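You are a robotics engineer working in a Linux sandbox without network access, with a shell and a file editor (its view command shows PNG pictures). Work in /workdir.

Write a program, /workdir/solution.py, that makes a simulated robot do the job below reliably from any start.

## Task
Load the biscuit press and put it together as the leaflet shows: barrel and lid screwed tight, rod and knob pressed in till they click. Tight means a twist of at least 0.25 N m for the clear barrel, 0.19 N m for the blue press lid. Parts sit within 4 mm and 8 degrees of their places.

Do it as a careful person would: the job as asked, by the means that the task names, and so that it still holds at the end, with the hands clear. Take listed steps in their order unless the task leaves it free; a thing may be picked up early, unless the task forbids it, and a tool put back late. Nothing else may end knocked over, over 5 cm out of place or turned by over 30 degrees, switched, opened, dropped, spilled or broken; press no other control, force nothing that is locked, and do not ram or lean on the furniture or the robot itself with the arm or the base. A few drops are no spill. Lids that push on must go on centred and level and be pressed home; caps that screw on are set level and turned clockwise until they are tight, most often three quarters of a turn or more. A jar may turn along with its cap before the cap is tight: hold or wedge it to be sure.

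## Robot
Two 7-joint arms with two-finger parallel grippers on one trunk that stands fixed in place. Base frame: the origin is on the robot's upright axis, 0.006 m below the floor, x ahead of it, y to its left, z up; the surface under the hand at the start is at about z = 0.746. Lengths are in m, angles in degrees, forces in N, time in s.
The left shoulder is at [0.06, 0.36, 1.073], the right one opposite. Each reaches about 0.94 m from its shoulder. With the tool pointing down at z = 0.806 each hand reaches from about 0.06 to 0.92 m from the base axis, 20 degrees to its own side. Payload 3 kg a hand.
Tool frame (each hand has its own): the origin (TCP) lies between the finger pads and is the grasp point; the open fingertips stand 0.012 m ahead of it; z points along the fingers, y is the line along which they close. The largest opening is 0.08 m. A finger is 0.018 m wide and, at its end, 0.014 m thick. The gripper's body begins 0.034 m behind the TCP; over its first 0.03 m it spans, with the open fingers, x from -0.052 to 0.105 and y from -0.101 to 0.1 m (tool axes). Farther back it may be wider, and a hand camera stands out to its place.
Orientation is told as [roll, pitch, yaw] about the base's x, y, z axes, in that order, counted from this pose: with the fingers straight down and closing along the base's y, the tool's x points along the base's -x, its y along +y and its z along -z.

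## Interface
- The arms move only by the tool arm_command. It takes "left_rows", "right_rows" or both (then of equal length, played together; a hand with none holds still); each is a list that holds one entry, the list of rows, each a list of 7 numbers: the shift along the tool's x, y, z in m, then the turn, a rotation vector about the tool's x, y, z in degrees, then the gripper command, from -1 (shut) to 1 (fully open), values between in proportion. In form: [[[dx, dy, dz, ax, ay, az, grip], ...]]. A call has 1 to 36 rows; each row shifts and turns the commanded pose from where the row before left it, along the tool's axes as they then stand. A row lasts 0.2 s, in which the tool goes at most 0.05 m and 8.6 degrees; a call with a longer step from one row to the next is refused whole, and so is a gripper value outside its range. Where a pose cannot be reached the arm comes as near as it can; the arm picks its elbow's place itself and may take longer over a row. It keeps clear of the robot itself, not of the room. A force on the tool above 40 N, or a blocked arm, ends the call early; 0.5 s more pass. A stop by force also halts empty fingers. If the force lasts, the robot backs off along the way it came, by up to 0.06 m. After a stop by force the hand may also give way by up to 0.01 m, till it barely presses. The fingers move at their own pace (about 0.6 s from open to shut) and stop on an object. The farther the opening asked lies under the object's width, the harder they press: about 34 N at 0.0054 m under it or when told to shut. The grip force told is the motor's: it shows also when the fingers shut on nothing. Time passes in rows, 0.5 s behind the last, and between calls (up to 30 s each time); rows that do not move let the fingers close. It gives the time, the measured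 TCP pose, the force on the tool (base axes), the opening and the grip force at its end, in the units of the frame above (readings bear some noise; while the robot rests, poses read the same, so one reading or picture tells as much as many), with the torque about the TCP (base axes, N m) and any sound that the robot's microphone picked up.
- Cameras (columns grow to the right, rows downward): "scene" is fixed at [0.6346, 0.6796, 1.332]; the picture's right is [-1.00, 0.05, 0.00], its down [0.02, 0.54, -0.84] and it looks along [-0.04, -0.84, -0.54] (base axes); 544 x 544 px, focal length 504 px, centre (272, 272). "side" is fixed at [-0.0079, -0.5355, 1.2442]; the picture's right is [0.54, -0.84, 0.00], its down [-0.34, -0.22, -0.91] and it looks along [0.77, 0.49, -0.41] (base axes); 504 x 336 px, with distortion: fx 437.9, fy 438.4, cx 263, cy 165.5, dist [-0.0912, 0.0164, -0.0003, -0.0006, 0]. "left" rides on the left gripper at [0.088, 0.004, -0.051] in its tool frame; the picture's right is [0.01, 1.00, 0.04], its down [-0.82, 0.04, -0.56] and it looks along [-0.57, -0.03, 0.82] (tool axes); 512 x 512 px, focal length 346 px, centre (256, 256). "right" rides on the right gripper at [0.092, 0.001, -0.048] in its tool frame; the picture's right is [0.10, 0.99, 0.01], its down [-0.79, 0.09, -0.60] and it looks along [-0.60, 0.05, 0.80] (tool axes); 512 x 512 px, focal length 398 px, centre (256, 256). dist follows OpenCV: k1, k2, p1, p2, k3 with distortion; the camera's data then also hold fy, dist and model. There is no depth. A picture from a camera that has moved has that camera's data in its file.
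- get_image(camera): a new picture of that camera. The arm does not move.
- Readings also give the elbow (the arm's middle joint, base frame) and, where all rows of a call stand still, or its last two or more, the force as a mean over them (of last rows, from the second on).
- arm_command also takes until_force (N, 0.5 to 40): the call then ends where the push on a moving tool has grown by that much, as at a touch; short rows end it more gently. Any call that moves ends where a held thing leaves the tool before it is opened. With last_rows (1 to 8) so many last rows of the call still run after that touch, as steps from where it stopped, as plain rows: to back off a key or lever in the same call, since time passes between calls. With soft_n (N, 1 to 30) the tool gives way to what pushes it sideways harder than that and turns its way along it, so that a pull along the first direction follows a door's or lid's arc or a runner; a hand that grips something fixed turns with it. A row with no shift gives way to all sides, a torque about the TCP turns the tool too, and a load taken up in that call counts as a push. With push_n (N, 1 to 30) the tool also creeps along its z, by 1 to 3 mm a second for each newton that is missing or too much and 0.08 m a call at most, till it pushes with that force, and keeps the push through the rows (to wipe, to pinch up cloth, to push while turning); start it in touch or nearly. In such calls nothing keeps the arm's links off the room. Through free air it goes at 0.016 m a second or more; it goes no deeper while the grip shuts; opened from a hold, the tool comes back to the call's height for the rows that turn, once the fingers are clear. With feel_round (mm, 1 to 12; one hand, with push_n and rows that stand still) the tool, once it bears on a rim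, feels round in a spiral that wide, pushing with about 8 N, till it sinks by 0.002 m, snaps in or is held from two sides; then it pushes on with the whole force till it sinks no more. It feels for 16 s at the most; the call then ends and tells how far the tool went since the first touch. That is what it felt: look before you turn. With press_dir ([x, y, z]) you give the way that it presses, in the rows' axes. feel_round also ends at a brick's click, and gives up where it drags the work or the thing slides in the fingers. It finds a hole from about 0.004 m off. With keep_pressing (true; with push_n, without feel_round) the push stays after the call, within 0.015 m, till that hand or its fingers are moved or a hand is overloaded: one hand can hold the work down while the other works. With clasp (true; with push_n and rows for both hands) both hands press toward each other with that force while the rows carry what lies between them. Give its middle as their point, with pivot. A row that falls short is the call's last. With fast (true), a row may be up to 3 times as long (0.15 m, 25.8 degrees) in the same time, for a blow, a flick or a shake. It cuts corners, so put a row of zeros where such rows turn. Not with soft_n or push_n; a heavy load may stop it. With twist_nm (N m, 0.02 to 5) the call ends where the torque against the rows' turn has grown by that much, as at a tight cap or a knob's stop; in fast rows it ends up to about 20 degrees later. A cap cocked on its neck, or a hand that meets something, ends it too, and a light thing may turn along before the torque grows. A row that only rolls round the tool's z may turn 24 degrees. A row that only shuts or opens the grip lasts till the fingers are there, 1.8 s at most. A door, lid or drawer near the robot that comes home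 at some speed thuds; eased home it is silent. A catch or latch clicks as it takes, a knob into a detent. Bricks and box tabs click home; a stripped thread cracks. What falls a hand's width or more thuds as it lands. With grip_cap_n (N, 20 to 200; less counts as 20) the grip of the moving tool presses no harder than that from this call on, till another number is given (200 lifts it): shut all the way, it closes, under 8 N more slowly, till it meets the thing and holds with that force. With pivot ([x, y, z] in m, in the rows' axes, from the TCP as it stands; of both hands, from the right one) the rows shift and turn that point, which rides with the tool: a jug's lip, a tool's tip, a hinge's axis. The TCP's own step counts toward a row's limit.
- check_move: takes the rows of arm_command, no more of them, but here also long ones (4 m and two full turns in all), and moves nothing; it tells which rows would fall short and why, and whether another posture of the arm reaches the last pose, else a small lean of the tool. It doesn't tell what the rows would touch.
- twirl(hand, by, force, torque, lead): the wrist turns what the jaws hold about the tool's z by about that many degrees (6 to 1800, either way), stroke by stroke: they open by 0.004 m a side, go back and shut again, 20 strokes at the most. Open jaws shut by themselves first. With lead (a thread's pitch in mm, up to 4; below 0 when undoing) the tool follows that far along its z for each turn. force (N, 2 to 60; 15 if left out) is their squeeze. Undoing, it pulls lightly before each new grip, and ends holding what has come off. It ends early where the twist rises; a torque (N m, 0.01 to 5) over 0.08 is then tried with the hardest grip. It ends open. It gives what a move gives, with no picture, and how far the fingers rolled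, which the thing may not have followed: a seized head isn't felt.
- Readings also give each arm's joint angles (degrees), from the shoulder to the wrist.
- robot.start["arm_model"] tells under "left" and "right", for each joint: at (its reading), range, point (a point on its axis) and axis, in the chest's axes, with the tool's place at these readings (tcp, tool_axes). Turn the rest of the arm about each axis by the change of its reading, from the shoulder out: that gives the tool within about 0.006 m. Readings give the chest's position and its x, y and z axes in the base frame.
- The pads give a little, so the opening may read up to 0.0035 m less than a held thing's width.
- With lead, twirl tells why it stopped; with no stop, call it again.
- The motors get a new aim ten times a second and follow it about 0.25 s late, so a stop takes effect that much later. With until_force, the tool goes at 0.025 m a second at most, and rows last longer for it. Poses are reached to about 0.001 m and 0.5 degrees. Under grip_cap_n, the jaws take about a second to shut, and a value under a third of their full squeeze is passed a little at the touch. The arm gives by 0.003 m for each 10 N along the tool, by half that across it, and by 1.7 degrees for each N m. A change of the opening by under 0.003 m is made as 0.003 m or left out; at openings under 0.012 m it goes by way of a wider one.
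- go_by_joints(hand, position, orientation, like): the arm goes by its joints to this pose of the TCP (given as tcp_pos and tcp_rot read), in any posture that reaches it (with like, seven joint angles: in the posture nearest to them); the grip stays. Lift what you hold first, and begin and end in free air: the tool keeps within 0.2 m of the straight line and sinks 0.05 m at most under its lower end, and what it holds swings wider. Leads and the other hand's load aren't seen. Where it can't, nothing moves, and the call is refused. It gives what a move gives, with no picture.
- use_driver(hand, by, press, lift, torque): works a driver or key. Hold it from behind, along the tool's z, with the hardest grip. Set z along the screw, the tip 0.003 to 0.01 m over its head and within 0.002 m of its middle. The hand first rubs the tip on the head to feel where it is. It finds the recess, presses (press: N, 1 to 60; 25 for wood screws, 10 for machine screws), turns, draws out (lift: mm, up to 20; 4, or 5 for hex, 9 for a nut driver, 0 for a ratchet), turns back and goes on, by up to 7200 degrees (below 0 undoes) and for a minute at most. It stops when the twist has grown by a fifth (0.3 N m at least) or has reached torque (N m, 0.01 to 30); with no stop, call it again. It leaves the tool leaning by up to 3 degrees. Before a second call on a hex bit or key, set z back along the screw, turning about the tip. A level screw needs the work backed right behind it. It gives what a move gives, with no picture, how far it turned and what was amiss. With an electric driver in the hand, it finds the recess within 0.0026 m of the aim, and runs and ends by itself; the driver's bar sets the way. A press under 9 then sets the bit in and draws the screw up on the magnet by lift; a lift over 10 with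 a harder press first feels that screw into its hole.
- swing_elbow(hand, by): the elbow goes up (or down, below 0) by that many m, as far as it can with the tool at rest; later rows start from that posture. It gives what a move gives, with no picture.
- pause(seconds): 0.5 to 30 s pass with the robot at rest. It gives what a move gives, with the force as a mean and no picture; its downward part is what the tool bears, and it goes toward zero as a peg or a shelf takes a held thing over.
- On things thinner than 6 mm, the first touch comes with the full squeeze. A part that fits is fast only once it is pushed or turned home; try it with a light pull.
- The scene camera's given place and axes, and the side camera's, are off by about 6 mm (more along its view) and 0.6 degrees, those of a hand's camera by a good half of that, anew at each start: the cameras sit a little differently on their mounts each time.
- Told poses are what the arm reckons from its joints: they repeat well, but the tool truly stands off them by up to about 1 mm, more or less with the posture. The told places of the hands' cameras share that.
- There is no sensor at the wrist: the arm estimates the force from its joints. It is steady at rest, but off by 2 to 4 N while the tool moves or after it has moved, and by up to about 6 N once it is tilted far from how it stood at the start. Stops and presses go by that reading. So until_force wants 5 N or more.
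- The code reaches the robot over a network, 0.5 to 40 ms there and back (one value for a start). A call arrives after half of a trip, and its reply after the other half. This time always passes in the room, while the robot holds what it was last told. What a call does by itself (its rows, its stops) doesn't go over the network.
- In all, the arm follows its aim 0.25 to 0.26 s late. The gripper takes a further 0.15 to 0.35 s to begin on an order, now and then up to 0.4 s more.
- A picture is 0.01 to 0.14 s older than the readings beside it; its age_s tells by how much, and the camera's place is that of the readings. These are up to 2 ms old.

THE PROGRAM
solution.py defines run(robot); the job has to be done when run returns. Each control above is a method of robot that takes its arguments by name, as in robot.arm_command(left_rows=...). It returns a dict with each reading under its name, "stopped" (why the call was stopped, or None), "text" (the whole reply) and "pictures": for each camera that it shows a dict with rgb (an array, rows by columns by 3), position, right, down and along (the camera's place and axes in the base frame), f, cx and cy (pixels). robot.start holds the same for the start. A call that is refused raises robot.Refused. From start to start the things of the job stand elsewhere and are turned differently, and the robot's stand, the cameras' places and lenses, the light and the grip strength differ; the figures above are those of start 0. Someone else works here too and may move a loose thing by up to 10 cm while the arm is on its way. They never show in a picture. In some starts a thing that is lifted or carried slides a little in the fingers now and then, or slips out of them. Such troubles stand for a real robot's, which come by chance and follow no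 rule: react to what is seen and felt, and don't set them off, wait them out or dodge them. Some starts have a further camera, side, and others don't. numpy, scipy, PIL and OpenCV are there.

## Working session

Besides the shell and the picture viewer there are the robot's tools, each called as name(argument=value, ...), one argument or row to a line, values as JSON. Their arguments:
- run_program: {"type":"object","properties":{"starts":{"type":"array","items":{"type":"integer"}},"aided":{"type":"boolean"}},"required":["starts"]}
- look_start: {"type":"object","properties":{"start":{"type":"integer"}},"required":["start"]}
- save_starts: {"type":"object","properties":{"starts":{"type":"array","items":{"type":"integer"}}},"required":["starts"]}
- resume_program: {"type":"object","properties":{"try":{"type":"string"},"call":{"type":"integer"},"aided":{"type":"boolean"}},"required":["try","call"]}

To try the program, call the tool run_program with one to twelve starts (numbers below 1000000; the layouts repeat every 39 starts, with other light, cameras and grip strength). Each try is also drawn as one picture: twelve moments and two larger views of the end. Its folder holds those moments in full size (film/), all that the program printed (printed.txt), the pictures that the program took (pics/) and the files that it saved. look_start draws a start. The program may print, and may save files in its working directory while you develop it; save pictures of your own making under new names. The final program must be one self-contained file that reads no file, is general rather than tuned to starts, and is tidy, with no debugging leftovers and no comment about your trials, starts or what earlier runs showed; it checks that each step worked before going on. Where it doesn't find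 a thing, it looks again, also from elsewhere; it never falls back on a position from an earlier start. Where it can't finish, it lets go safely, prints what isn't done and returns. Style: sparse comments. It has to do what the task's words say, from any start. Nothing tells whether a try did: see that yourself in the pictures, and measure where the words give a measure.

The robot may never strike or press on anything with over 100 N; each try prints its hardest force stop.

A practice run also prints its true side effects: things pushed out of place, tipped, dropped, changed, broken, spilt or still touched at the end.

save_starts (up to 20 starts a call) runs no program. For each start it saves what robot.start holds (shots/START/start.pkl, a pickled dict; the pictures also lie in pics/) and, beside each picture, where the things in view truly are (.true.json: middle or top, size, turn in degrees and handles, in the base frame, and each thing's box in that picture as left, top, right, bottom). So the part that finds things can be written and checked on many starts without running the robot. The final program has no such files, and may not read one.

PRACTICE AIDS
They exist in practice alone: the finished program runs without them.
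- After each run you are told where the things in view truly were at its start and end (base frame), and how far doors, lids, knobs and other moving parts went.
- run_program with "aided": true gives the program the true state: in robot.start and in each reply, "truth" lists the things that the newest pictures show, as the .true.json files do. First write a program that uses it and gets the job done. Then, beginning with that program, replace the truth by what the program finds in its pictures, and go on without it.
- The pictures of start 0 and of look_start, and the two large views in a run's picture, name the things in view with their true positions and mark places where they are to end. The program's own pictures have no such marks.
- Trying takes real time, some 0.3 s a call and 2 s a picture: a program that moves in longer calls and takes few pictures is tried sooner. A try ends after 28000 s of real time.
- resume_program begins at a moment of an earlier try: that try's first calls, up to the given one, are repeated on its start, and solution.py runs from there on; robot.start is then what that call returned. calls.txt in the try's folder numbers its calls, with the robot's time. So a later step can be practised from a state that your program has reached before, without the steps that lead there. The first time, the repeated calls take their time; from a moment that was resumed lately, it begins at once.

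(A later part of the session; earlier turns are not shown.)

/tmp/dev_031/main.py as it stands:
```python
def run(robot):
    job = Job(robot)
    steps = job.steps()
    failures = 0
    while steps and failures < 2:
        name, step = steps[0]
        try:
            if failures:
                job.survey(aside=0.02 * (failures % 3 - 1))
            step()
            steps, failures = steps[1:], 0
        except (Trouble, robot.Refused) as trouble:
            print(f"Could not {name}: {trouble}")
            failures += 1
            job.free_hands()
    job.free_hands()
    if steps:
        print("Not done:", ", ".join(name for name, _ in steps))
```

```bash
cd /workdir && wc -l dev/*.py
```

```text
    25 dev/base0.py
    46 dev/base1.py
   272 dev/core.py
   123 dev/dbg.py
    24 dev/dbg_old.py
   158 dev/find.py
    18 dev/main.py
   149 dev/parts.py
   163 dev/plan.py
   256 dev/scene.py
   829 dev/task.py
   140 dev/view.py
  2203 total
```

```bash
cd /workdir && sed -n 1,430p dev/task.py
```

```text
# In nominal mm: the width at which a part is gripped; how far below its top the pads' middle goes when it stands and
# when it lies; the part that it enters or goes over; the part that bears it, and how far its bottom ends above that
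# one's; and how much higher it stands before it is screwed or pressed home.
Fitting = collections.namedtuple("Fitting", "width depth depth_lying mate base seat proud")
FITTINGS = {
    "foot": Fitting(57.5, 10, 9, None, None, 0, 0),
    "disc": Fitting(46.5, 2, 1.5, "foot", "foot", 12, 0),
    "barrel": Fitting(47, 13, 18, "foot", "foot", 15, 6),
    "dough": Fitting(38.5, 26, 32, "barrel", "foot", 15, 0),
    "piston": Fitting(20, 1.5, 3, "barrel", "foot", 95, 0),
    "rod": Fitting(8, 15, 42, "piston", "piston", 12, 1.3),
    "lid": Fitting(56.5, 8, 9, "rod", "foot", 105, 6.5),
    "collar": Fitting(23, 0.5, 5, "rod", "foot", 131, 0),
    "handle": Fitting(22, 4, 5, "rod", "rod", 66, 0),
    "knob": Fitting(23, 4, 5, "rod", "rod", 83, 1),
}
# How a part may be taken: the hand's tilts, how far askew to the part it comes, and its yaws if the part is round.
Approach = collections.namedtuple("Approach", "tilts skew yaws", defaults=(0, range(-180, 180, 15)))
THREADED = "barrel", "lid"
TILTS = 0, 10, -10, 20, -20, 30, -28, 40
SKEWS = 0, 20, 35, 45, 54
SIDEWAYS = 90, 80, 100, 70, 110, 60, 120
YAWS = range(-180, 180, 15)
BEARINGS = np.array([35, 72, 110])
BARREL_HOLD = (100, 90, 110, 120), (88, 83)
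LID_YAWS, LID_TILT = (68, 80, 56, 92), 43
PITCH = 0.003
TIGHT = 0.55


def top_of(part):
    if part.pose[2, 2] > 0.7:
        return apply(part.pose, Z * part.length / 2)
    return part.centre + Z * (part.surface()[:, 2].max() - part.centre[2])


def pads_at(point, yaw, tilt):
    return backed(tool_pose(point, yaw, tilt), 0.0035)


class Job:
    def __init__(self, robot):
        Part.scale = 1.0
        self.rig = Rig(robot)
        self.arms = self.rig.arms
        self.scene = Scene()
        self.plan = Planner(self.scene)
        self.parts, self.press = self.scene.parts, self.scene.press

    # Looking

    def survey(self, aside=0.0):
        stations = []
        for arm in self.arms:
            self.plan.park(arm.other)
            for x, y, lean in ((0.45, 0.36, 52), (0.6, 0.38, 22), (0.6, 0.13, 22), (0.45, 0.1, 52), (0.38, 0.13, 12), (0.38, 0.38, 12)):
                tool = self.plan.station(arm, x + aside, y + aside, lean)
                views = []
                with contextlib.suppress(Cramped):
                    for step in (-X, 0 * X, Y * arm.sign):
                        self.plan.travel(arm, shift(step * 0.045) @ tool, OPEN)
                        views.append(arm.view())
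                    stations.append((views[1], views[0], views[2]))
        self.plan.park(arm)
        self.scene.read(stations)

    def view(self, arm):
        view = arm.view()
        for low, high in finger_boxes(arm.other.width):
            box = apply(arm.other.pose, corners(low - 0.001, high + 0.001))
            if ((box - view.position) @ view.axes[2]).min() > 0.02:
                view.blank(box)
        return view

    def circle_round(self, arm, part, tool, near=0.05):
        """Two pictures down the tool's axis, rolled against each other, so that the camera's errors cancel."""
        aimed = shift(top_of(part) - tool[:3, 3]) @ tool
        options = [(400 * extra + 0.5 * (90 - abs(roll)), arm,
                    [backed(aimed, near + extra) @ turn(Z * angle) for angle in np.linspace(roll, 0, 7)])
                   for extra in (0, 0.025, 0.055, 0.1, 0.16) for roll in (90, -90, 60, -60, 35, -35)]
        poses = self.plan.go(options, OPEN)[1]
        first = self.view(arm)
        if not arm.move(poses[-1], swing=15):
            raise Trouble(f"the {arm.side} arm stopped on its way")
        return [first, self.view(arm)]

    def locate(self, arm, part, tool):
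        views = self.circle_round(arm, part, tool)
        expected, found = part.pose, []
        for yaw in range(-48, 49, 8) if part.bar else [0]:
            part.pose = turn(Z * yaw, expected[:3, 3]) @ expected
            found.append(fit_either_way(part, views, [0.01, 0.01, 0.0007, 0, 0, 5 * part.directed, 0.01], arm.mount_slack, roam=0.012))
        pose, result = max(found, key=lambda item: item[1].score)
        if part.name == "disc" and result.score < 0.72:  # after a fall it may lean on its stand, or lie beside it
            part.pose = leaning(part, views, pose[:3, 3], (0, 10, 20, 30), 0.006)
            pose, result = fit_either_way(part, views, [0.003, 0.003, 0.003, 4, 4, 0, 0], arm.mount_slack, roam=0)
        if result.score < (0.3 if part.colour in (CLEAR, MIRROR, BLACK) or part.lying else 0.41) or result.worst < 0.2:
            part.pose = expected
            self.scene.mistakes[part].append(part.centre)
            raise Trouble(f"the {part.name} is not where it was seen")
        part.pose = pose
        if pose[:3, 2] @ expected[:3, 2] < 0:
            raise Trouble(f"the {part.name} is the other way up")

    def fit_press(self, views, freedom, **options):
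        result = fit(self.scene.marks(), views, freedom, cover=self.press, **options)
        if result.score < 0.2:
            raise Trouble("the press is not where it was")
        return result.motion

    def locate_press(self, arm, views):
        motion = self.fit_press(views, [0.01, 0.01, 0, 0, 0, 0, 0], slack=arm.mount_slack, roam=0.012)
        for part in self.press:
            part.pose = motion @ part.pose

    def astray(self, view, reach):
        """How far off its reckoned place, sideways and upward, the view shows the press."""
        axes = turn(Z * heading(self.press[0].centre - view.position))[:3, :3]
        return self.fit_press([view], [0, reach, reach, 0, 0, 0, 0], axes=axes, roam=reach)[:3, 3]

    def side_view(self, view):
        """Shifts the view into line with the press, which takes out the error of the camera's place."""
        view.displace(-self.astray(view, 0.003))
        return view

    def side_views(self, watcher, point):
        views = []
        for bearing in watcher.sign * BEARINGS:
            with contextlib.suppress(Cramped):
                self.plan.watch(watcher, point, bearing)
            views.append(self.view(watcher))
        self.locate_press(watcher, views)
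        return [self.side_view(view) for view in views]

    def sight(self, arm, mate, views):
        """Measures how the held part really stands to its mate; it may have slid or turned in the fingers."""
        (part, grip), = arm.load.items()
        arm.check_load()
        own = arm.view()
        mate.pose = self.refined(mate, views)[0]
        found = []
        for pitch, slide in itertools.product(range(-24, 25, 4), np.arange(-1, 9) * 0.003):
            pose = raised(arm.pose @ turn(Y * pitch) @ grip, -slide)
            score, best = settle(part, views, pose, 0.0015)
            trust = (1 - 0.08 * bool(pitch) - 0.08 * bool(slide)) * (1 - 0.004 * abs(pitch))
            found.append((trust * (score + settle(part, [own], pose, 0.0015)[0]), best))
        part.pose = max(found, key=lambda item: item[0])[1]
        result = fit([part], views, [0.002, 0.002, 0.002, 0.5, 2, 0.5, 0], axes=arm.pose[:3, :3], roam=0)
        if result.score < 0.2:
            return
        # Over a millimetre or two the reckoning is as good as the pictures, and the pads allow no more than that.
        seen = np.linalg.solve(arm.pose, result.motion @ part.pose)
        slid = seen[:3, 3] - grip[:3, 3]
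        slid[1] = np.clip(slid[1], -0.0012, 0.0012)
        seen[:3, 3] = grip[:3, 3] + slid * np.interp(np.abs(slid), [0.0015, 0.003], [0.45, 1])
        arm.load = {part: seen}

    def refined(self, part, views):
        """The pose of a part of the press within its play, and how well it matches there."""
        lean = 1.5 * (part.name == "rod")
        part.pose = settle(part, views, part.pose, 0.003, self.press)[1]
        result = fit([part], views, [0.001, 0.001, 0.001, lean, lean, 10 * part.directed, 0], cover=self.press, roam=0)
        return result.motion @ part.pose, result.score

    def calibrate(self, arm):
        """Fits the camera's mount and the parts' scale to pictures of the foot from all round."""
        foot = self.parts["foot"]
        self.plan.park(arm.other)
        views = (self.circle_round(arm, foot, tool_pose(foot.centre, 0), 0.15)
                 + self.circle_round(arm, foot, tool_pose(foot.centre, 30 * arm.sign))
                 + self.circle_round(arm, foot, tool_pose(foot.centre, -170 * arm.sign)))

        def fitted(depth):  # the camera's place is least well known along its view
            arm.mount_error[:] = *arm.along * depth, 0, 0, 0
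            return fit([foot], views, [0.01, 0.01, 0, 0, 0, 0, 0.01], MOUNT_SLACK, roam=0.012)

        depth = max(np.linspace(-0.018, 0.018, 10), key=lambda one: fitted(one).score)
        result = fitted(depth + fitted(depth).mount[:3] @ arm.along)
        if result.score < 0.53 or result.worst < 0.35:
            arm.mount_error[:], arm.mount_slack = 0, MOUNT_SLACK
            raise Trouble("the foot is not where it was put")
        foot.pose = result.motion @ foot.pose
        Part.scale *= 1 + result.growth / 2
        arm.mount_error += result.mount
        arm.mount_slack = (0.0005, 0.05)

    def feel_level(self, point, beyond):
        """The height at which shut fingertips come to rest on their way down to the point and that far beyond it."""
        options = [(0, arm, [tool_pose(point + Z * height, yaw) for height in (0.04, 0.012)]) for arm in self.arms for yaw in YAWS]
        arm, (above, tool) = self.plan.go(options, 0, self.press)
        arm.lower(raised(tool, -beyond))
        level = arm.pose[2, 3] - 0.012
        arm.trim(above)
        return level

    def touch_table(self, spot):
        level = self.feel_level(spot + Z * self.scene.table, 0.017)
        if level < self.scene.table - 0.015:
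            raise Trouble("the table is not where it was seen")
        self.scene.set_table(level)

    # Taking and putting

    def grasps(self, part, tilts, skew, yaws):
        """Costs and tool poses for taking the part as it rests. Fingers that come askew turn the part as they shut."""
        fitting = FITTINGS[part.name]
        if part.lying:
            ends = [part.pose[:3, 2], -part.pose[:3, 2]][:1 + part.reversible]
            for end, tilt, roll, off in itertools.product(ends, (45, 0, -15, -25, -30, -36), (0, 8, -8, 15, -15, 22, -22), {skew, -skew}):
                point = part.centre + end * (part.length / 2 - mm(fitting.depth_lying))
                tool = turn(end * roll, point) @ pads_at(point, heading(end) + off + 180 * (tilt <= 0), tilt)
                yield 1.5 * abs(roll) - 0.5 * abs(tilt) + 20 * (tilt > 0 and part.one_sided), tool
            return
        turns = [(0, yaw) for yaw in yaws]
        if part.bar or abs(part.pose[2, 2]) < 0.995:
            along = heading(part.pose[:3, 0 if part.bar else 2])
            turns = [(off, along + off + half) for off in {skew, -skew, 11, -11} for half in (0, 180)]
        for (off, yaw), tilt in itertools.product(turns, tilts):
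            yield abs(tilt - tilts[0]) + 2 * abs(off), pads_at(top_of(part) - Z * mm(fitting.depth), yaw, tilt)

    def ground(self, part):
        return self.scene.table + mm(25.5 * bool(part.stand))

    def choose_grasp(self, part, approach, arms, decide):
        floor = self.ground(part) + 0.0015
        cosine, sine, _ = circle(approach.skew)
        span = (mm(FITTINGS[part.name].width) + 0.018 * sine) / cosine
        for margin in (0.016, 0.007) if span < OPEN - 0.005 else ():
            opening = min(OPEN, span + margin)
            options = []
            for cost, tool in self.grasps(part, *approach):
                tips = lowest(finger_boxes(opening), tool)
                poses = [raised(tool, top_of(part)[2] + 0.012 - tips), raised(tool, max(0, floor - tips))]
                options += [(cost + 2000 * max(0, floor - tips), arm, poses) for arm in arms]
            with contextlib.suppress(Cramped):
                return decide(options, opening, [part])
        raise Cramped(f"there is no room to take the {part.name}")

    def pick(self, part, approach, arms):
        arm, (_, tool) = self.choose_grasp(part, approach, arms, self.plan.rank)[0]
        self.locate(arm, part, tool)
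        arm, (above, tool) = self.choose_grasp(part, approach, [arm], self.plan.go)
        opening = arm.opening
        self.reach(arm, tool, above)
        flat = top_of(part)[2] < self.ground(part) + 0.0045
        if flat:
            arm.lower(raised(tool, -0.006))
            arm.nudge(Z * 0.0005)
        if not self.grip(arm, part, gently=flat):
            arm.jaws(opening)
            arm.move(above)
            self.scene.mistakes[part].append(part.centre)
            raise Trouble(f"the fingers missed the {part.name}")
        if part.reversible and (tool[:3, 3] - part.centre) @ part.pose[:3, 2] < 0:
            part.pose = part.pose @ turn(X * 180)
        # The pads centre the part and line it up.
        grip = np.linalg.solve(arm.pose, part.pose)
        axis = grip[:3, 2]
        grip = turn(np.degrees(np.cross(axis, unit(axis * [1, 0, 1])))) @ grip
        arm.load = {part: shift(-Y * grip[1, 3]) @ grip}
        if not arm.nudge(Z * 0.03, step=0.01):
            raise Trouble(f"the {part.name} did not come up")
        self.scene.mistakes[part].clear()
        self.scene.handled.add(part)
        return arm

    def reach(self, arm, goal, retreat):
        """Moves the open fingers round something, and backs out if they meet it."""
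        for _ in range(2):
            if arm.trim(goal, step=0.005, until_force=7):
                return
        arm.move(retreat)
        raise Trouble("something is in the fingers' way")

    def grip(self, arm, part, width=None, gently=False):
        width = mm(width or FITTINGS[part.name].width)
        if gently:  # shut at full speed, the fingertips would ride over a thin edge
            arm.jaws(width + 0.004)
            arm.jaws(width - 0.003)
            return arm.squeeze() > 3
        if part.name != "dough":
            arm.jaws(0)
            return abs(arm.width - width) < 0.0045
        # The dough dents, so the fingers are driven to a width rather than shut: just narrow enough to keep it from sliding.
        tool, pinch, force = arm.aim, 0.0053, 0
        while force < 2.25 and pinch < 0.012:
            arm.jaws(width + 0.008)
            arm.jaws(width - pinch)
            arm.follow([tool] * 8)
            arm.move(raised(tool, 0.008), step=0.004)
            force = arm.squeeze()
            arm.move(tool, step=0.004)
            pinch += (3.3 - force) / 750
        return force > 1.15

    def release(self, arm, rise=0.03):
        arm.load = {}
        arm.jaws(arm.width + 0.014)
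        arm.nudge(Z * rise, step=0.015)

    def holders(self, spot, gone):
        """The arms that have room to hold the barrel from the side at that spot, once those parts are gone."""
        point = [*spot[:2], self.scene.table + mm(90) - 0.02]
        for arm in self.arms:
            with contextlib.suppress(Cramped):
                yield self.plan.rank(self.holds(arm, point, *BARREL_HOLD), OPEN, gone, alone=True)[0][0]

    def work_spots(self, part, gone):
        spots = itertools.islice(self.scene.free_spots((0.48, 0), [part], apart=0.1), 10)
        return sorted(spots, key=lambda spot: -len([*self.holders(spot, [part, *gone])]))

    def set_down(self, arm, spots=()):
        """Puts the held part on a free spot: upright, or if it is held by its lower end, on its side or on its head."""
        (part, grip), = arm.load.items()
        part.stand = 0
        upright = np.linalg.inv(grip)
        options = []
        for rank, spot in zip(range(5), itertools.chain(spots, self.scene.free_spots((0.5, 0.25 * arm.sign), [part]))):
            for yaw, tip in itertools.product(YAWS, (90, -90, 180) if upright[2, 2] > 0.2 else [0]):
                tool = self.scene.resting(part, shift(spot) @ turn(Z * yaw) @ turn(upright[:3, 1] * tip)) @ upright
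                drop = max(0, self.scene.table + 0.005 - lowest(body_boxes(arm), tool))
                options.append((25 * rank + abs(tip) + 3000 * drop, arm, [raised(tool, drop + 0.03), raised(tool, drop)]))
        tool = self.plan.go(options, arm.width + 0.014)[1][1]
        arm.lower(raised(tool, -0.002))
        part.pose = self.scene.resting(part, shift(part.centre - (tool @ grip)[:3, 3]) @ tool @ grip)
        self.release(arm, 0.04)

    def take(self, part, lying_too=False, arms=()):
        """Picks a part up the way its fitting needs, by way of a free spot if it lies wrong or is hard to get at."""
        cleared = [part, *self.press]
        for _ in range(7):
            self.withdraw()
            if part.pose is None:
                raise Trouble(f"the {part.name} is not to be seen")
            inverted = part.pose[2, 2] < -0.7 and not part.reversible
            if not inverted and (lying_too or not part.lying):
                with contextlib.suppress(Cramped):
                    tilts = {"barrel": (0,), "lid": (LID_TILT,)}.get(part.name, TILTS)
                    return self.pick(part, Approach(tilts), arms or self.arms)
            neighbours = [other for other in self.scene.placed() if other not in cleared and not other.stand
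                          and np.linalg.norm(other.centre - part.centre) < 0.14]
            neighbours.sort(key=lambda other: np.linalg.norm(other.centre - part.centre))
            resorts = [(one, Approach((*TILTS, 47), skew)) for one in (part, *neighbours) for skew in (SKEWS if one.directed else [0])]
            for one, approach in [(part, Approach((-32, -27, 47, 42) if inverted else TILTS)), *resorts]:
                with contextlib.suppress(Cramped):
                    arm = self.pick(one, approach, self.arms)
                    break
            else:
                break
            cleared.append(one)
            self.set_down(arm)
        self.scene.mistakes[part].append(part.centre)
        raise Trouble(f"the {part.name} cannot be taken")

    def summit(self):
        return max(top_of(part)[2] for part in self.press)

    def seat(self, part, loose=False):
        """The height of the part's middle in the press."""
        fitting = FITTINGS[part.name]
        base = self.parts.get(fitting.base)
        bottom = base.centre[2] - base.length / 2 if base and base.name != "foot" else self.scene.table
        return bottom + mm(fitting.seat + loose * fitting.proud) + part.length / 2

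    def entry(self, arm, mate, yaw):
        """The tool pose that holds the part upright over its mate, level with the top of the press."""
        (part, grip), = arm.load.items()
        tool = np.linalg.inv(grip)
        return shift([*top_of(mate)[:2], self.summit() + part.length / 2]) @ turn(Z * (yaw + 90 - heading(tool[:3, 1]))) @ tool

    def present(self, arm, mate):
        """Holds the part over its mate and has the other hand look at both; returns the tool's yaw."""
        part, = arm.load
        # The hand keeps out of the watcher's way; the handle goes crosswise to the hand that will steady the rod.
        hand = np.concatenate([corners(*box) for box in body_boxes(arm)])
        options = []
        for yaw in YAWS:
            entry = self.entry(arm, mate, yaw)
            bulk = (hand @ entry[:3, :3].T @ circle(arm.other.sign * BEARINGS).T).max()
            options.append((500 * bulk + 5 * bool(part.bar) * abs((yaw + 90) % 180 - 90), arm, [raised(entry, 0.03)]))
        yaw = heading(self.plan.go(options, arm.width)[1][0][:3, 1]) - 90
        self.sight(arm, mate, self.side_views(arm.other, top_of(mate)))
        if part.name not in ("rod", "dough"):  # the rod is watched going in, and the dough creeps out of its light grip
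            with contextlib.suppress(Cramped):
                self.plan.park(arm.other)
        return yaw

    def add(self, name):
        part = self.parts[name]
        try:
            if part not in self.press:
                self.insert(part)
        except Slipped:
            if np.linalg.norm((part.centre - self.press[0].centre)[:2]) > 0.02:
                raise
            self.free_hands()
            self.enrol(part)  # it may have dropped into its place
        return self.check(part)

    def enrol(self, part):
        mate = self.parts[FITTINGS[part.name].mate]
        part.pose = shift([*mate.centre[:2], self.seat(part, True)]) @ turn(Z * heading(part.pose[:3, 0]))
        part.stand = 0
        self.press.append(part)

    def insert(self, part):
        mate = self.parts[FITTINGS[part.name].mate]
        arm = self.take(part, lying_too=part.name == "rod")
        self.rig.clicks = 0
        for reach in (1, 2):
            entry = self.entry(arm, mate, self.present(arm, mate))
            for height in (0.008, 0.004):
                arm.trim(raised(entry, height), step=0.008)
            if self.sink(arm, entry, sorted(square(reach, 0.0008), key=np.linalg.norm)):
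                break
            if part.name in THREADED and self.caught(arm):
                break
            arm.trim(raised(arm.pose, entry[2, 3] + 0.03 - arm.pose[2, 3]), step=0.01)
        else:
            raise Trouble(f"the {part.name} does not go in")
        if part.name == "disc":  # it is too thin to be guided in
            arm.align(raised(entry, arm.pose[2, 3] - entry[2, 3]))
        self.release(arm, 0.01)
        self.enrol(part)
        arm.nudge(Z * (self.summit() + 0.05 - arm.pose[2, 3]), step=0.015)

    def sink(self, arm, entry, pattern):
        """Lowers the held part from the entry pose as far as the fingers can go, feeling for the way in."""
        part, = arm.load
        threaded = part.name in THREADED
```

```bash
cd /workdir && sed -n 430,829p dev/task.py; cat dev/main.py
```

```text
        threaded = part.name in THREADED
        depth = self.summit() + part.length / 2 - (self.seat(part) + 0.002 if threaded else self.seat(part, True))
        if part.name in ("disc", "dough", "piston"):
            depth = min(depth, lowest(finger_boxes(0), entry) - self.summit() - (0.004 if part.name == "dough" else 0.001))
        elif part.name == "collar":
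            depth = entry[2, 3] + 0.028 - self.summit()
        slack = mm(10) - 0.0045 if threaded else 0.004
        goal, hops, ledge = raised(entry, -depth), iter(pattern), np.inf
        for _ in range(45):
            if (hop := next(hops, None)) is None:
                break
            aim = shift(hop) @ goal
            arm.trim(raised(aim, max(0, arm.pose[2, 3] - goal[2, 3] - 0.0015)))
            if part.name == "rod" and not self.enters_hub(arm, raised(aim, depth - 0.005)):
                arm.nudge(Z * 0.009)
                continue
            arrived = arm.lower(aim)
            short = arm.pose[2, 3] - goal[2, 3]
            if short < ledge - 0.004:
                goal, hops, ledge = aim, iter(pattern[1:]), short
            if arrived or short < slack or threaded and short < min(ledge - 0.0013, slack + 0.002):
                return True
            ledge = max(ledge, short)
            arm.nudge(Z * 0.005)
        return False

    def caught(self, arm):
        """Whether the held part's thread has taken hold right at the rim: the press then comes up with it."""
        self.plan.watch(arm.other, top_of(self.press[-1]), arm.other.sign * BEARINGS[1])
        arm.nudge(Z * 0.004)
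        try:
            return self.astray(self.view(arm.other), 0.012)[2] > 0.004
        finally:
            arm.lower(raised(arm.pose, -0.01))

    def enters_hub(self, arm, goal):
        """The piston yields on the soft dough, so only the camera tells whether the rod pushes it down."""
        piston = self.parts["piston"]
        arm.lower(goal)
        view = self.side_view(self.view(arm.other))
        return fit([piston], [view], [0.001, 0.001, 0.005, 0, 0, 0, 0], cover=arm.load).motion[2, 3] > -0.002

    def check(self, part):
        arm, watcher = self.roles()
        if part.name == "disc":
            views = self.circle_round(arm, part, tool_pose(part.centre, -30 * arm.sign), 0.07)
        else:
            views = self.side_views(watcher, part.centre)
        nominal = part.pose
        pose, score = self.refined(part, views)
        part.pose = nominal if part not in self.scene.marks() else pose
        if score < 0.29:
            self.press.remove(part)
            raise Trouble(f"the {part.name} is not in its place")
        return views

    def look_over_press(self, arm):
        top = max(self.press, key=lambda part: top_of(part)[2])
        self.locate_press(arm, self.circle_round(arm, top, tool_pose(top.centre, -30 * arm.sign)))

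    # Work for two hands

    def roles(self):
        """The arm that works on the press, and the one that holds it."""
        self.withdraw()
        arm = max(self.arms, key=lambda one: one.sign * self.press[0].centre[1])
        return arm, arm.other

    def holds(self, holder, point, yaws=SIDEWAYS, tilts=(88,)):
        options = []
        for yaw, tilt in itertools.product(yaws, tilts):
            tool = pads_at(point, yaw * holder.sign, tilt)
            options.append((0.7 * abs(yaw - yaws[0]) + 3 * abs(tilt - tilts[0]), holder, [backed(tool, 0.09), backed(tool, 0.04), tool]))
        return options

    @contextlib.contextmanager
    def steadied(self, holder, part, height, width, yaws=SIDEWAYS, tilts=(88,), back=0):
        """Holds the press from the side at that height."""
        opening = min(OPEN, mm(width) + 0.04)
        poses = self.plan.go(self.holds(holder, [*part.centre[:2], height], yaws, tilts), opening, self.press, alone=True)[1]
        astray = self.astray(self.view(holder), 0.012)
        if abs(astray[2]) > 0.006:
            raise Trouble("the press is not at the height it should be")
        start, near, tool = shift(astray * [1, 1, 0]) @ poses
        holder.move(near, step=0.02)
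        self.reach(holder, backed(tool, back), start)
        try:
            for _ in range(3):
                if self.grip(holder, part, width):
                    break
                holder.jaws(opening)
                holder.nudge(Z * 0.0015)
            else:
                raise Trouble(f"the {part.name} could not be held")
            yield
        finally:
            holder.aim = holder.pose
            holder.jaws(opening)
            holder.move(backed(holder.aim, 0.09), step=0.02)

    @contextlib.contextmanager
    def enclosed(self, arm, part, yaws, tilt, span):
        """Has the open fingers round a part of the press, midway in a stroke."""
        opening = 2 * part.radius + 0.02
        options = []
        for yaw in yaws:
            tool = pads_at(top_of(part) - Z * mm(FITTINGS[part.name].depth), yaw * arm.sign, tilt)
            above = raised(tool, max(0.035, self.summit() - tool[2, 3] - 0.015))
            options.append((abs(yaw - yaws[0]), arm, [above, *[turn(Z * span * share, part.centre) @ tool for share in (0, 0.5, -0.5)]]))
        above, middle = self.plan.go(options, opening, self.press)[1][:2]
        self.reach(arm, middle, above)
        try:
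            yield middle
        finally:
            arm.load, arm.aim = {}, arm.pose
            arm.jaws(opening)
            arm.nudge(Z * (above[2, 3] - middle[2, 3]), step=0.02)

    def screw(self, arm, part, middle, span, turned=0, holder=None):
        """Turns the part clockwise, stroke by stroke: until it is tight against the holder, or without one until it is nearly home."""
        def at(angle, depth=0):
            return turn(Z * angle, part.centre) @ raised(middle, -depth - sunk)

        def twist():
            return abs(holder.reading("torque")[2] - slack)

        sunk = strains = 0
        for _ in range(18):
            arm.jaws(2 * part.radius + 0.02)
            angle = (middle[:3, :3] @ between(middle, arm.pose)[1])[2]
            arm.aim = arm.pose
            arm.move(*[at(a) for a in np.linspace(angle, span / 2, int(abs(span / 2 - angle) / 8) + 2)[1:]])
            slack = holder and holder.reading("torque")[2]
            if not self.grip(arm, part):
                raise Trouble(f"the fingers missed the {part.name}")
            arm.move(at(span / 2, 0.003))
            level, angle, bound = arm.pose[2, 3], span / 2, False
            while angle > 8 - span / 2 and not bound:
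                pace = 8 if turned < 500 else 3
                if arm.move(*[at(a, 0.003 + PITCH * (span / 2 - a) / 360) for a in np.arange(angle - pace, -span / 2 - 1, -pace)], twist_nm=0.4):
                    break
                bound = not holder
                for step in range(12 * bool(holder)):
                    arm.move(turn(Z * -1.5, part.centre) @ arm.aim)
                    if twist() > max(TIGHT - 0.04 * strains, 0.4):  # a weak grip slips before it reaches the full twist
                        return sunk + level - arm.pose[2, 3]
                    if step > 3 and twist() < 0.2:
                        break
                    strains += step > 3 and twist() > 0.33
                angle = (middle[:3, :3] @ between(middle, arm.pose)[1])[2]
            sunk += level - arm.pose[2, 3]
            turned += span
            arm.nudge(Z * (arm.pose[2, 3] - arm.aim[2, 3]))
            if not holder and (bound or turned >= 720 and sunk > (0.004 if turned < 960 else 0.001)):
                return sunk
        raise Trouble(f"the {part.name} does not get tight")

    def unscrew(self, arm, axis):
        """Lifts the held part off its mate. If the other hand comes up too, the thread has taken hold and is turned back."""
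        start = arm.aim = arm.pose
        level = arm.other.pose[2, 3]
        stroke = [turn(Z * angle, axis) @ raised(start, 0.003) for angle in range(0, 31, 5)]
        for _ in range(12):
            arm.move(raised(start, 0.015), step=0.003)
            if arm.other.pose[2, 3] < level + 0.002:
                break
            arm.move(*stroke, step=0.003)
            arm.jaws(arm.width + 0.014)
            arm.move(*stroke[::-1])
            arm.jaws(0)
            level = arm.other.pose[2, 3]
        arm.nudge(Z * 0.03, step=0.005)

    def tighten_barrel(self):
        foot, barrel = self.parts["foot"], self.parts["barrel"]
        arm, holder = self.roles()
        self.look_over_press(arm)
        # The foot is too low to be held on the table, so the press is lifted for the last turn.
        options = [(500 * lift + cost, *option) for lift in (0.055, 0.08, 0.11, 0.15, 0.2)
                   for cost, *option in self.holds(holder, foot.centre + Z * lift)]
        lift = self.plan.rank(options, OPEN, self.press, alone=True)[0][1][-1][2, 3] - foot.centre[2] + 0.005
        with self.enclosed(arm, barrel, (-90, -75, -105), 0, 120) as middle:
            self.screw(arm, barrel, middle, 120)
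            barrel.pose[2, 3], middle[2, 3] = self.seat(barrel), arm.pose[2, 3]
            arm.load = {part: np.linalg.solve(arm.pose, part.pose) for part in self.press}
            try:
                arm.move(raised(arm.pose, 0.01), raised(middle, lift), step=0.02)
                arm.load = {}
                with self.steadied(holder, foot, foot.centre[2], 57):
                    self.screw(arm, barrel, arm.pose, 80, 720, holder)
            finally:
                arm.load = {}
                if arm.gripping():
                    landing = raised(arm.pose, middle[2, 3] - arm.pose[2, 3])
                    arm.trim(raised(landing, 0.03), step=0.02)
                    arm.lower(raised(landing, -0.01))
                for part in self.press:
                    part.pose = shift([*part.centre[:2], self.seat(part)])

    def holding_barrel(self, holder):
        barrel = self.parts["barrel"]
        return self.steadied(holder, barrel, top_of(barrel)[2] - mm(10) - 0.02, 46, *BARREL_HOLD)

    def tighten_lid(self):
        lid = self.parts["lid"]
        arm, holder = self.roles()
        self.look_over_press(arm)
        with self.enclosed(arm, lid, LID_YAWS, LID_TILT, 80) as middle, self.holding_barrel(holder):
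            self.screw(arm, lid, middle, 80, 0, holder)
        lid.pose[2, 3] = self.seat(lid)

    def try_lid(self):
        """The barrel's ends look alike, but only one takes the lid's thread: over the other the lid slides right home."""
        barrel, lid = self.parts["barrel"], self.parts["lid"]
        self.set_down(self.take(barrel, lying_too=True), self.work_spots(barrel, [lid]))
        press, self.press[:] = self.press[:], [barrel]
        try:
            self.look_over_press(self.roles()[0])
            arm = self.take(lid, arms=[holder.other for holder in self.holders(barrel.centre, [barrel, lid])])
            home = lid.centre * [1, 1, 0]
            self.present(arm, barrel)
            entries = [self.entry(arm, barrel, yaw * arm.sign) for yaw in LID_YAWS]
            options = [(10 * rank, arm, [raised(entry, 0.03), entry, turn(Z * 30, barrel.centre) @ entry])
                       for rank, entry in enumerate(entries)]
            entry = self.plan.go(options, arm.width, [barrel])[1][1]
            with self.holding_barrel(arm.other):
                arm.trim(shift([0.006, 0, 0.008]) @ entry, step=0.01)
                arm.lower(shift([0.006, 0, -0.008]) @ entry)
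                rim = arm.pose[2, 3]
                arm.nudge(Z * 0.005)
                arm.trim(raised(entry, arm.pose[2, 3] - entry[2, 3]))
                arm.lower(raised(entry, -0.015))
                if arm.pose[2, 3] > rim - mm(10) + 0.002:
                    arm.feel_in()
                sunk = rim - arm.pose[2, 3]
                self.unscrew(arm, barrel.centre)
        finally:
            self.press[:] = press
        if sunk > mm(10) - 0.002:
            barrel.pose = barrel.pose @ turn(X * 180)
        barrel.reversible = sunk < 0.001
        self.set_down(arm, [home])
        if barrel.reversible:
            raise Trouble("the lid did not go onto the barrel")

    def click(self, arm, part, top):
        """Presses a part home with shut fingertips, while the other hand takes the load off the dough."""
        # Turned askew to the holder, the hand passes beside the holder's camera.
        tools = [tool_pose(top + Z * 0.022, heading(-arm.other.pose[:3, 2]) + askew) for askew in (42, -42)]
        above = self.plan.go([(0, arm, [raised(tool, 0.03), tool]) for tool in tools], 0, self.press, alone=True)[1][1]
        arm.trim(above, step=0.015)
        arm.lower(raised(above, -0.02))
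        level = arm.pose[2, 3]
        for _ in range(12):
            arm.nudge(-Z * 0.002, step=0.001)
            if self.rig.clicks or abs(arm.reading("force")[2]) > 35 or level - arm.pose[2, 3] > 0.0035:
                break
        arm.move(raised(above, 0.04), step=0.015)
        part.pose[2, 3] = self.seat(part, not self.rig.clicks)

    @contextlib.contextmanager
    def perched(self, holder):
        """Rests the held piston on the barrel's rim, which bears more than the fingers can; yields how far it moved."""
        home = holder.pose
        up, aside = Z * (mm(20) + 0.006), mm(17) * unit(home[:3, 2] * [-1, -1, 0])
        holder.move(shift(up) @ home, shift(up + aside) @ home, step=0.004)
        holder.lower(shift(aside + Z * mm(15)) @ home)
        try:
            yield aside + Z * mm(20)
        finally:
            holder.trim(shift(up + aside + Z * 0.004) @ home, step=0.004)
            for hop in sorted(square(2, 0.0008), key=np.linalg.norm):
                holder.trim(shift(up + hop) @ home, step=0.004)
                if holder.lower(shift(hop + Z * 0.005) @ home):
                    break
                holder.nudge(Z * 0.005)
            holder.lower(shift(hop) @ home)

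    # The job

    def stand_foot(self):
        foot = self.parts["foot"]
        self.touch_table(next(self.scene.free_spots((0.5, 0))))
        arm = self.take(foot)
        self.set_down(arm, self.work_spots(foot, self.parts.values()))
        for each in (arm, arm.other):
            self.calibrate(each)
        self.press.append(foot)

    def fit_disc(self):
        disc = self.parts["disc"]
        views = self.add("disc")
        # The star's edges in the two pictures coincide on the disc's seat only if it lies flat.
        patch = square(22, mm(0.5)) + top_of(disc)
        overlap = max(np.corrcoef([np.linalg.norm(sample(view.grain, view.project(patch + Z * rise)), axis=1) for view in views])[0, 1]
                      for rise in np.linspace(-0.003, 0.003, 13))
        rise = self.disc_rise() if overlap > 0.36 else np.inf
        if abs(rise) < 0.004:
            return
        self.press.remove(disc)
        if rise > 0:
            self.tip_out_disc(heading(leaning(disc, views, disc.centre + Z * 0.007, [27], 0.0015, self.press)[:3, 2]))
        raise Trouble("the disc did not lie flat in the foot")

    def disc_rise(self):
        """How far above the disc's place in the foot the fingertips come to rest."""
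        disc = self.parts["disc"]
        top = np.array([*self.parts["foot"].centre[:2], self.seat(disc) + disc.length / 2])
        return self.feel_level(top, 0.007) - top[2]

    def tip_out_disc(self, low_side):
        """A cocked disc jams when it is pressed, so it is let out just over the table."""
        foot, disc = self.parts["foot"], self.parts["disc"]
        home, disc.pose = foot.centre * [1, 1, 0], self.scene.resting(disc, disc.pose)
        arm = self.pick(foot, Approach((-20, -10, 0), 0, low_side + np.arange(-60, 61, 15)), self.arms)
        tilts = np.linspace(0, 110, 8) + np.degrees(np.arcsin(arm.pose[2, 0]))
        options = [(25 * rank + 1000 * height, arm, [tool_pose(spot + Z * (self.scene.table + height), yaw, tilt) for tilt in tilts])
                   for rank, spot in zip(range(3), self.scene.free_spots((0.48, 0.2 * arm.sign)))
                   for yaw in YAWS for height in (0.06, 0.09, 0.12)]
        with contextlib.suppress(Cramped):
            poses = self.plan.go(options, arm.width)[1]
            arm.move(*poses, swing=5)
            arm.move(*poses[::-1])
        disc.pose = self.scene.resting(disc, shift(foot.centre))
        self.set_down(arm, [home])
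        if self.disc_rise() > -0.004:
            self.enrol(disc)

    def fit_barrel(self):
        if self.parts["barrel"].reversible:
            self.try_lid()
        self.add("barrel")
        self.tighten_barrel()

    def fit_rod(self):
        rod = self.parts["rod"]
        self.add("rod")
        for support in (lambda _: contextlib.nullcontext(0), self.perched):
            arm, holder = self.roles()
            with self.steadied(holder, self.parts["piston"], self.scene.table + mm(115) + 0.011, 20), support(holder) as moved:
                self.click(arm, rod, top_of(rod) + moved)
            if self.rig.clicks:
                return
        raise Trouble("the rod did not click")

    def fit_lid(self):
        self.add("lid")
        self.tighten_lid()

    def fit_knob(self):
        knob = self.parts["knob"]
        self.add("knob")
        arm, holder = self.roles()
        with self.steadied(holder, self.parts["rod"], self.scene.table + mm(161.5), 12, tilts=(92,), back=0.002):
            self.click(arm, knob, top_of(knob))
        if not self.rig.clicks:
            raise Trouble("the knob did not click")
        self.check(knob)

    def free_hands(self):
        for arm in self.arms:
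            load = list(arm.load)
            if load and arm.gripping():
                with contextlib.suppress(Trouble):
                    self.plan.park(arm.other)
                with contextlib.suppress(Trouble):
                    self.set_down(arm)
            if arm.load and arm.gripping():
                with contextlib.suppress(Trouble):
                    arm.lower(raised(arm.pose, self.scene.table - load[0].surface()[:, 2].min()))
                self.release(arm)
            for part in load:
                part.pose = self.scene.resting(part, part.pose)
            arm.load = {}
        with contextlib.suppress(Trouble):
            self.withdraw()

    def withdraw(self):
        upper, lower = sorted(self.arms, key=lambda one: -one.pose[2, 3])
        with contextlib.suppress(Cramped):
            self.plan.park(upper)
        self.plan.park(lower)
        self.plan.park(upper)

    def steps(self):
        return [
            ("look over the table", self.survey),
            ("stand the foot", self.stand_foot),
            ("lay in the star disc", self.fit_disc),
            ("screw in the barrel", self.fit_barrel),
            ("load the dough", lambda: self.add("dough")),
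            ("put in the piston", lambda: self.add("piston")),
            ("click in the rod", self.fit_rod),
            ("screw on the lid", self.fit_lid),
            ("slip on the collar", lambda: self.add("collar")),
            ("slip on the handle", lambda: self.add("handle")),
            ("click on the knob", self.fit_knob),
        ]


def run(robot):
    job = Job(robot)
    steps = job.steps()
    failures = 0
    while steps and failures < 6:
        name, step = steps[0]
        try:
            if failures:
                job.survey(aside=0.02 * (failures % 3 - 1))
            step()
            steps, failures = steps[1:], 0
        except (Trouble, robot.Refused) as trouble:
            print(f"Could not {name}: {trouble}")
            failures += 1
            job.free_hands()
    job.free_hands()
    if steps:
        print("Not done:", ", ".join(name for name, _ in steps))
```

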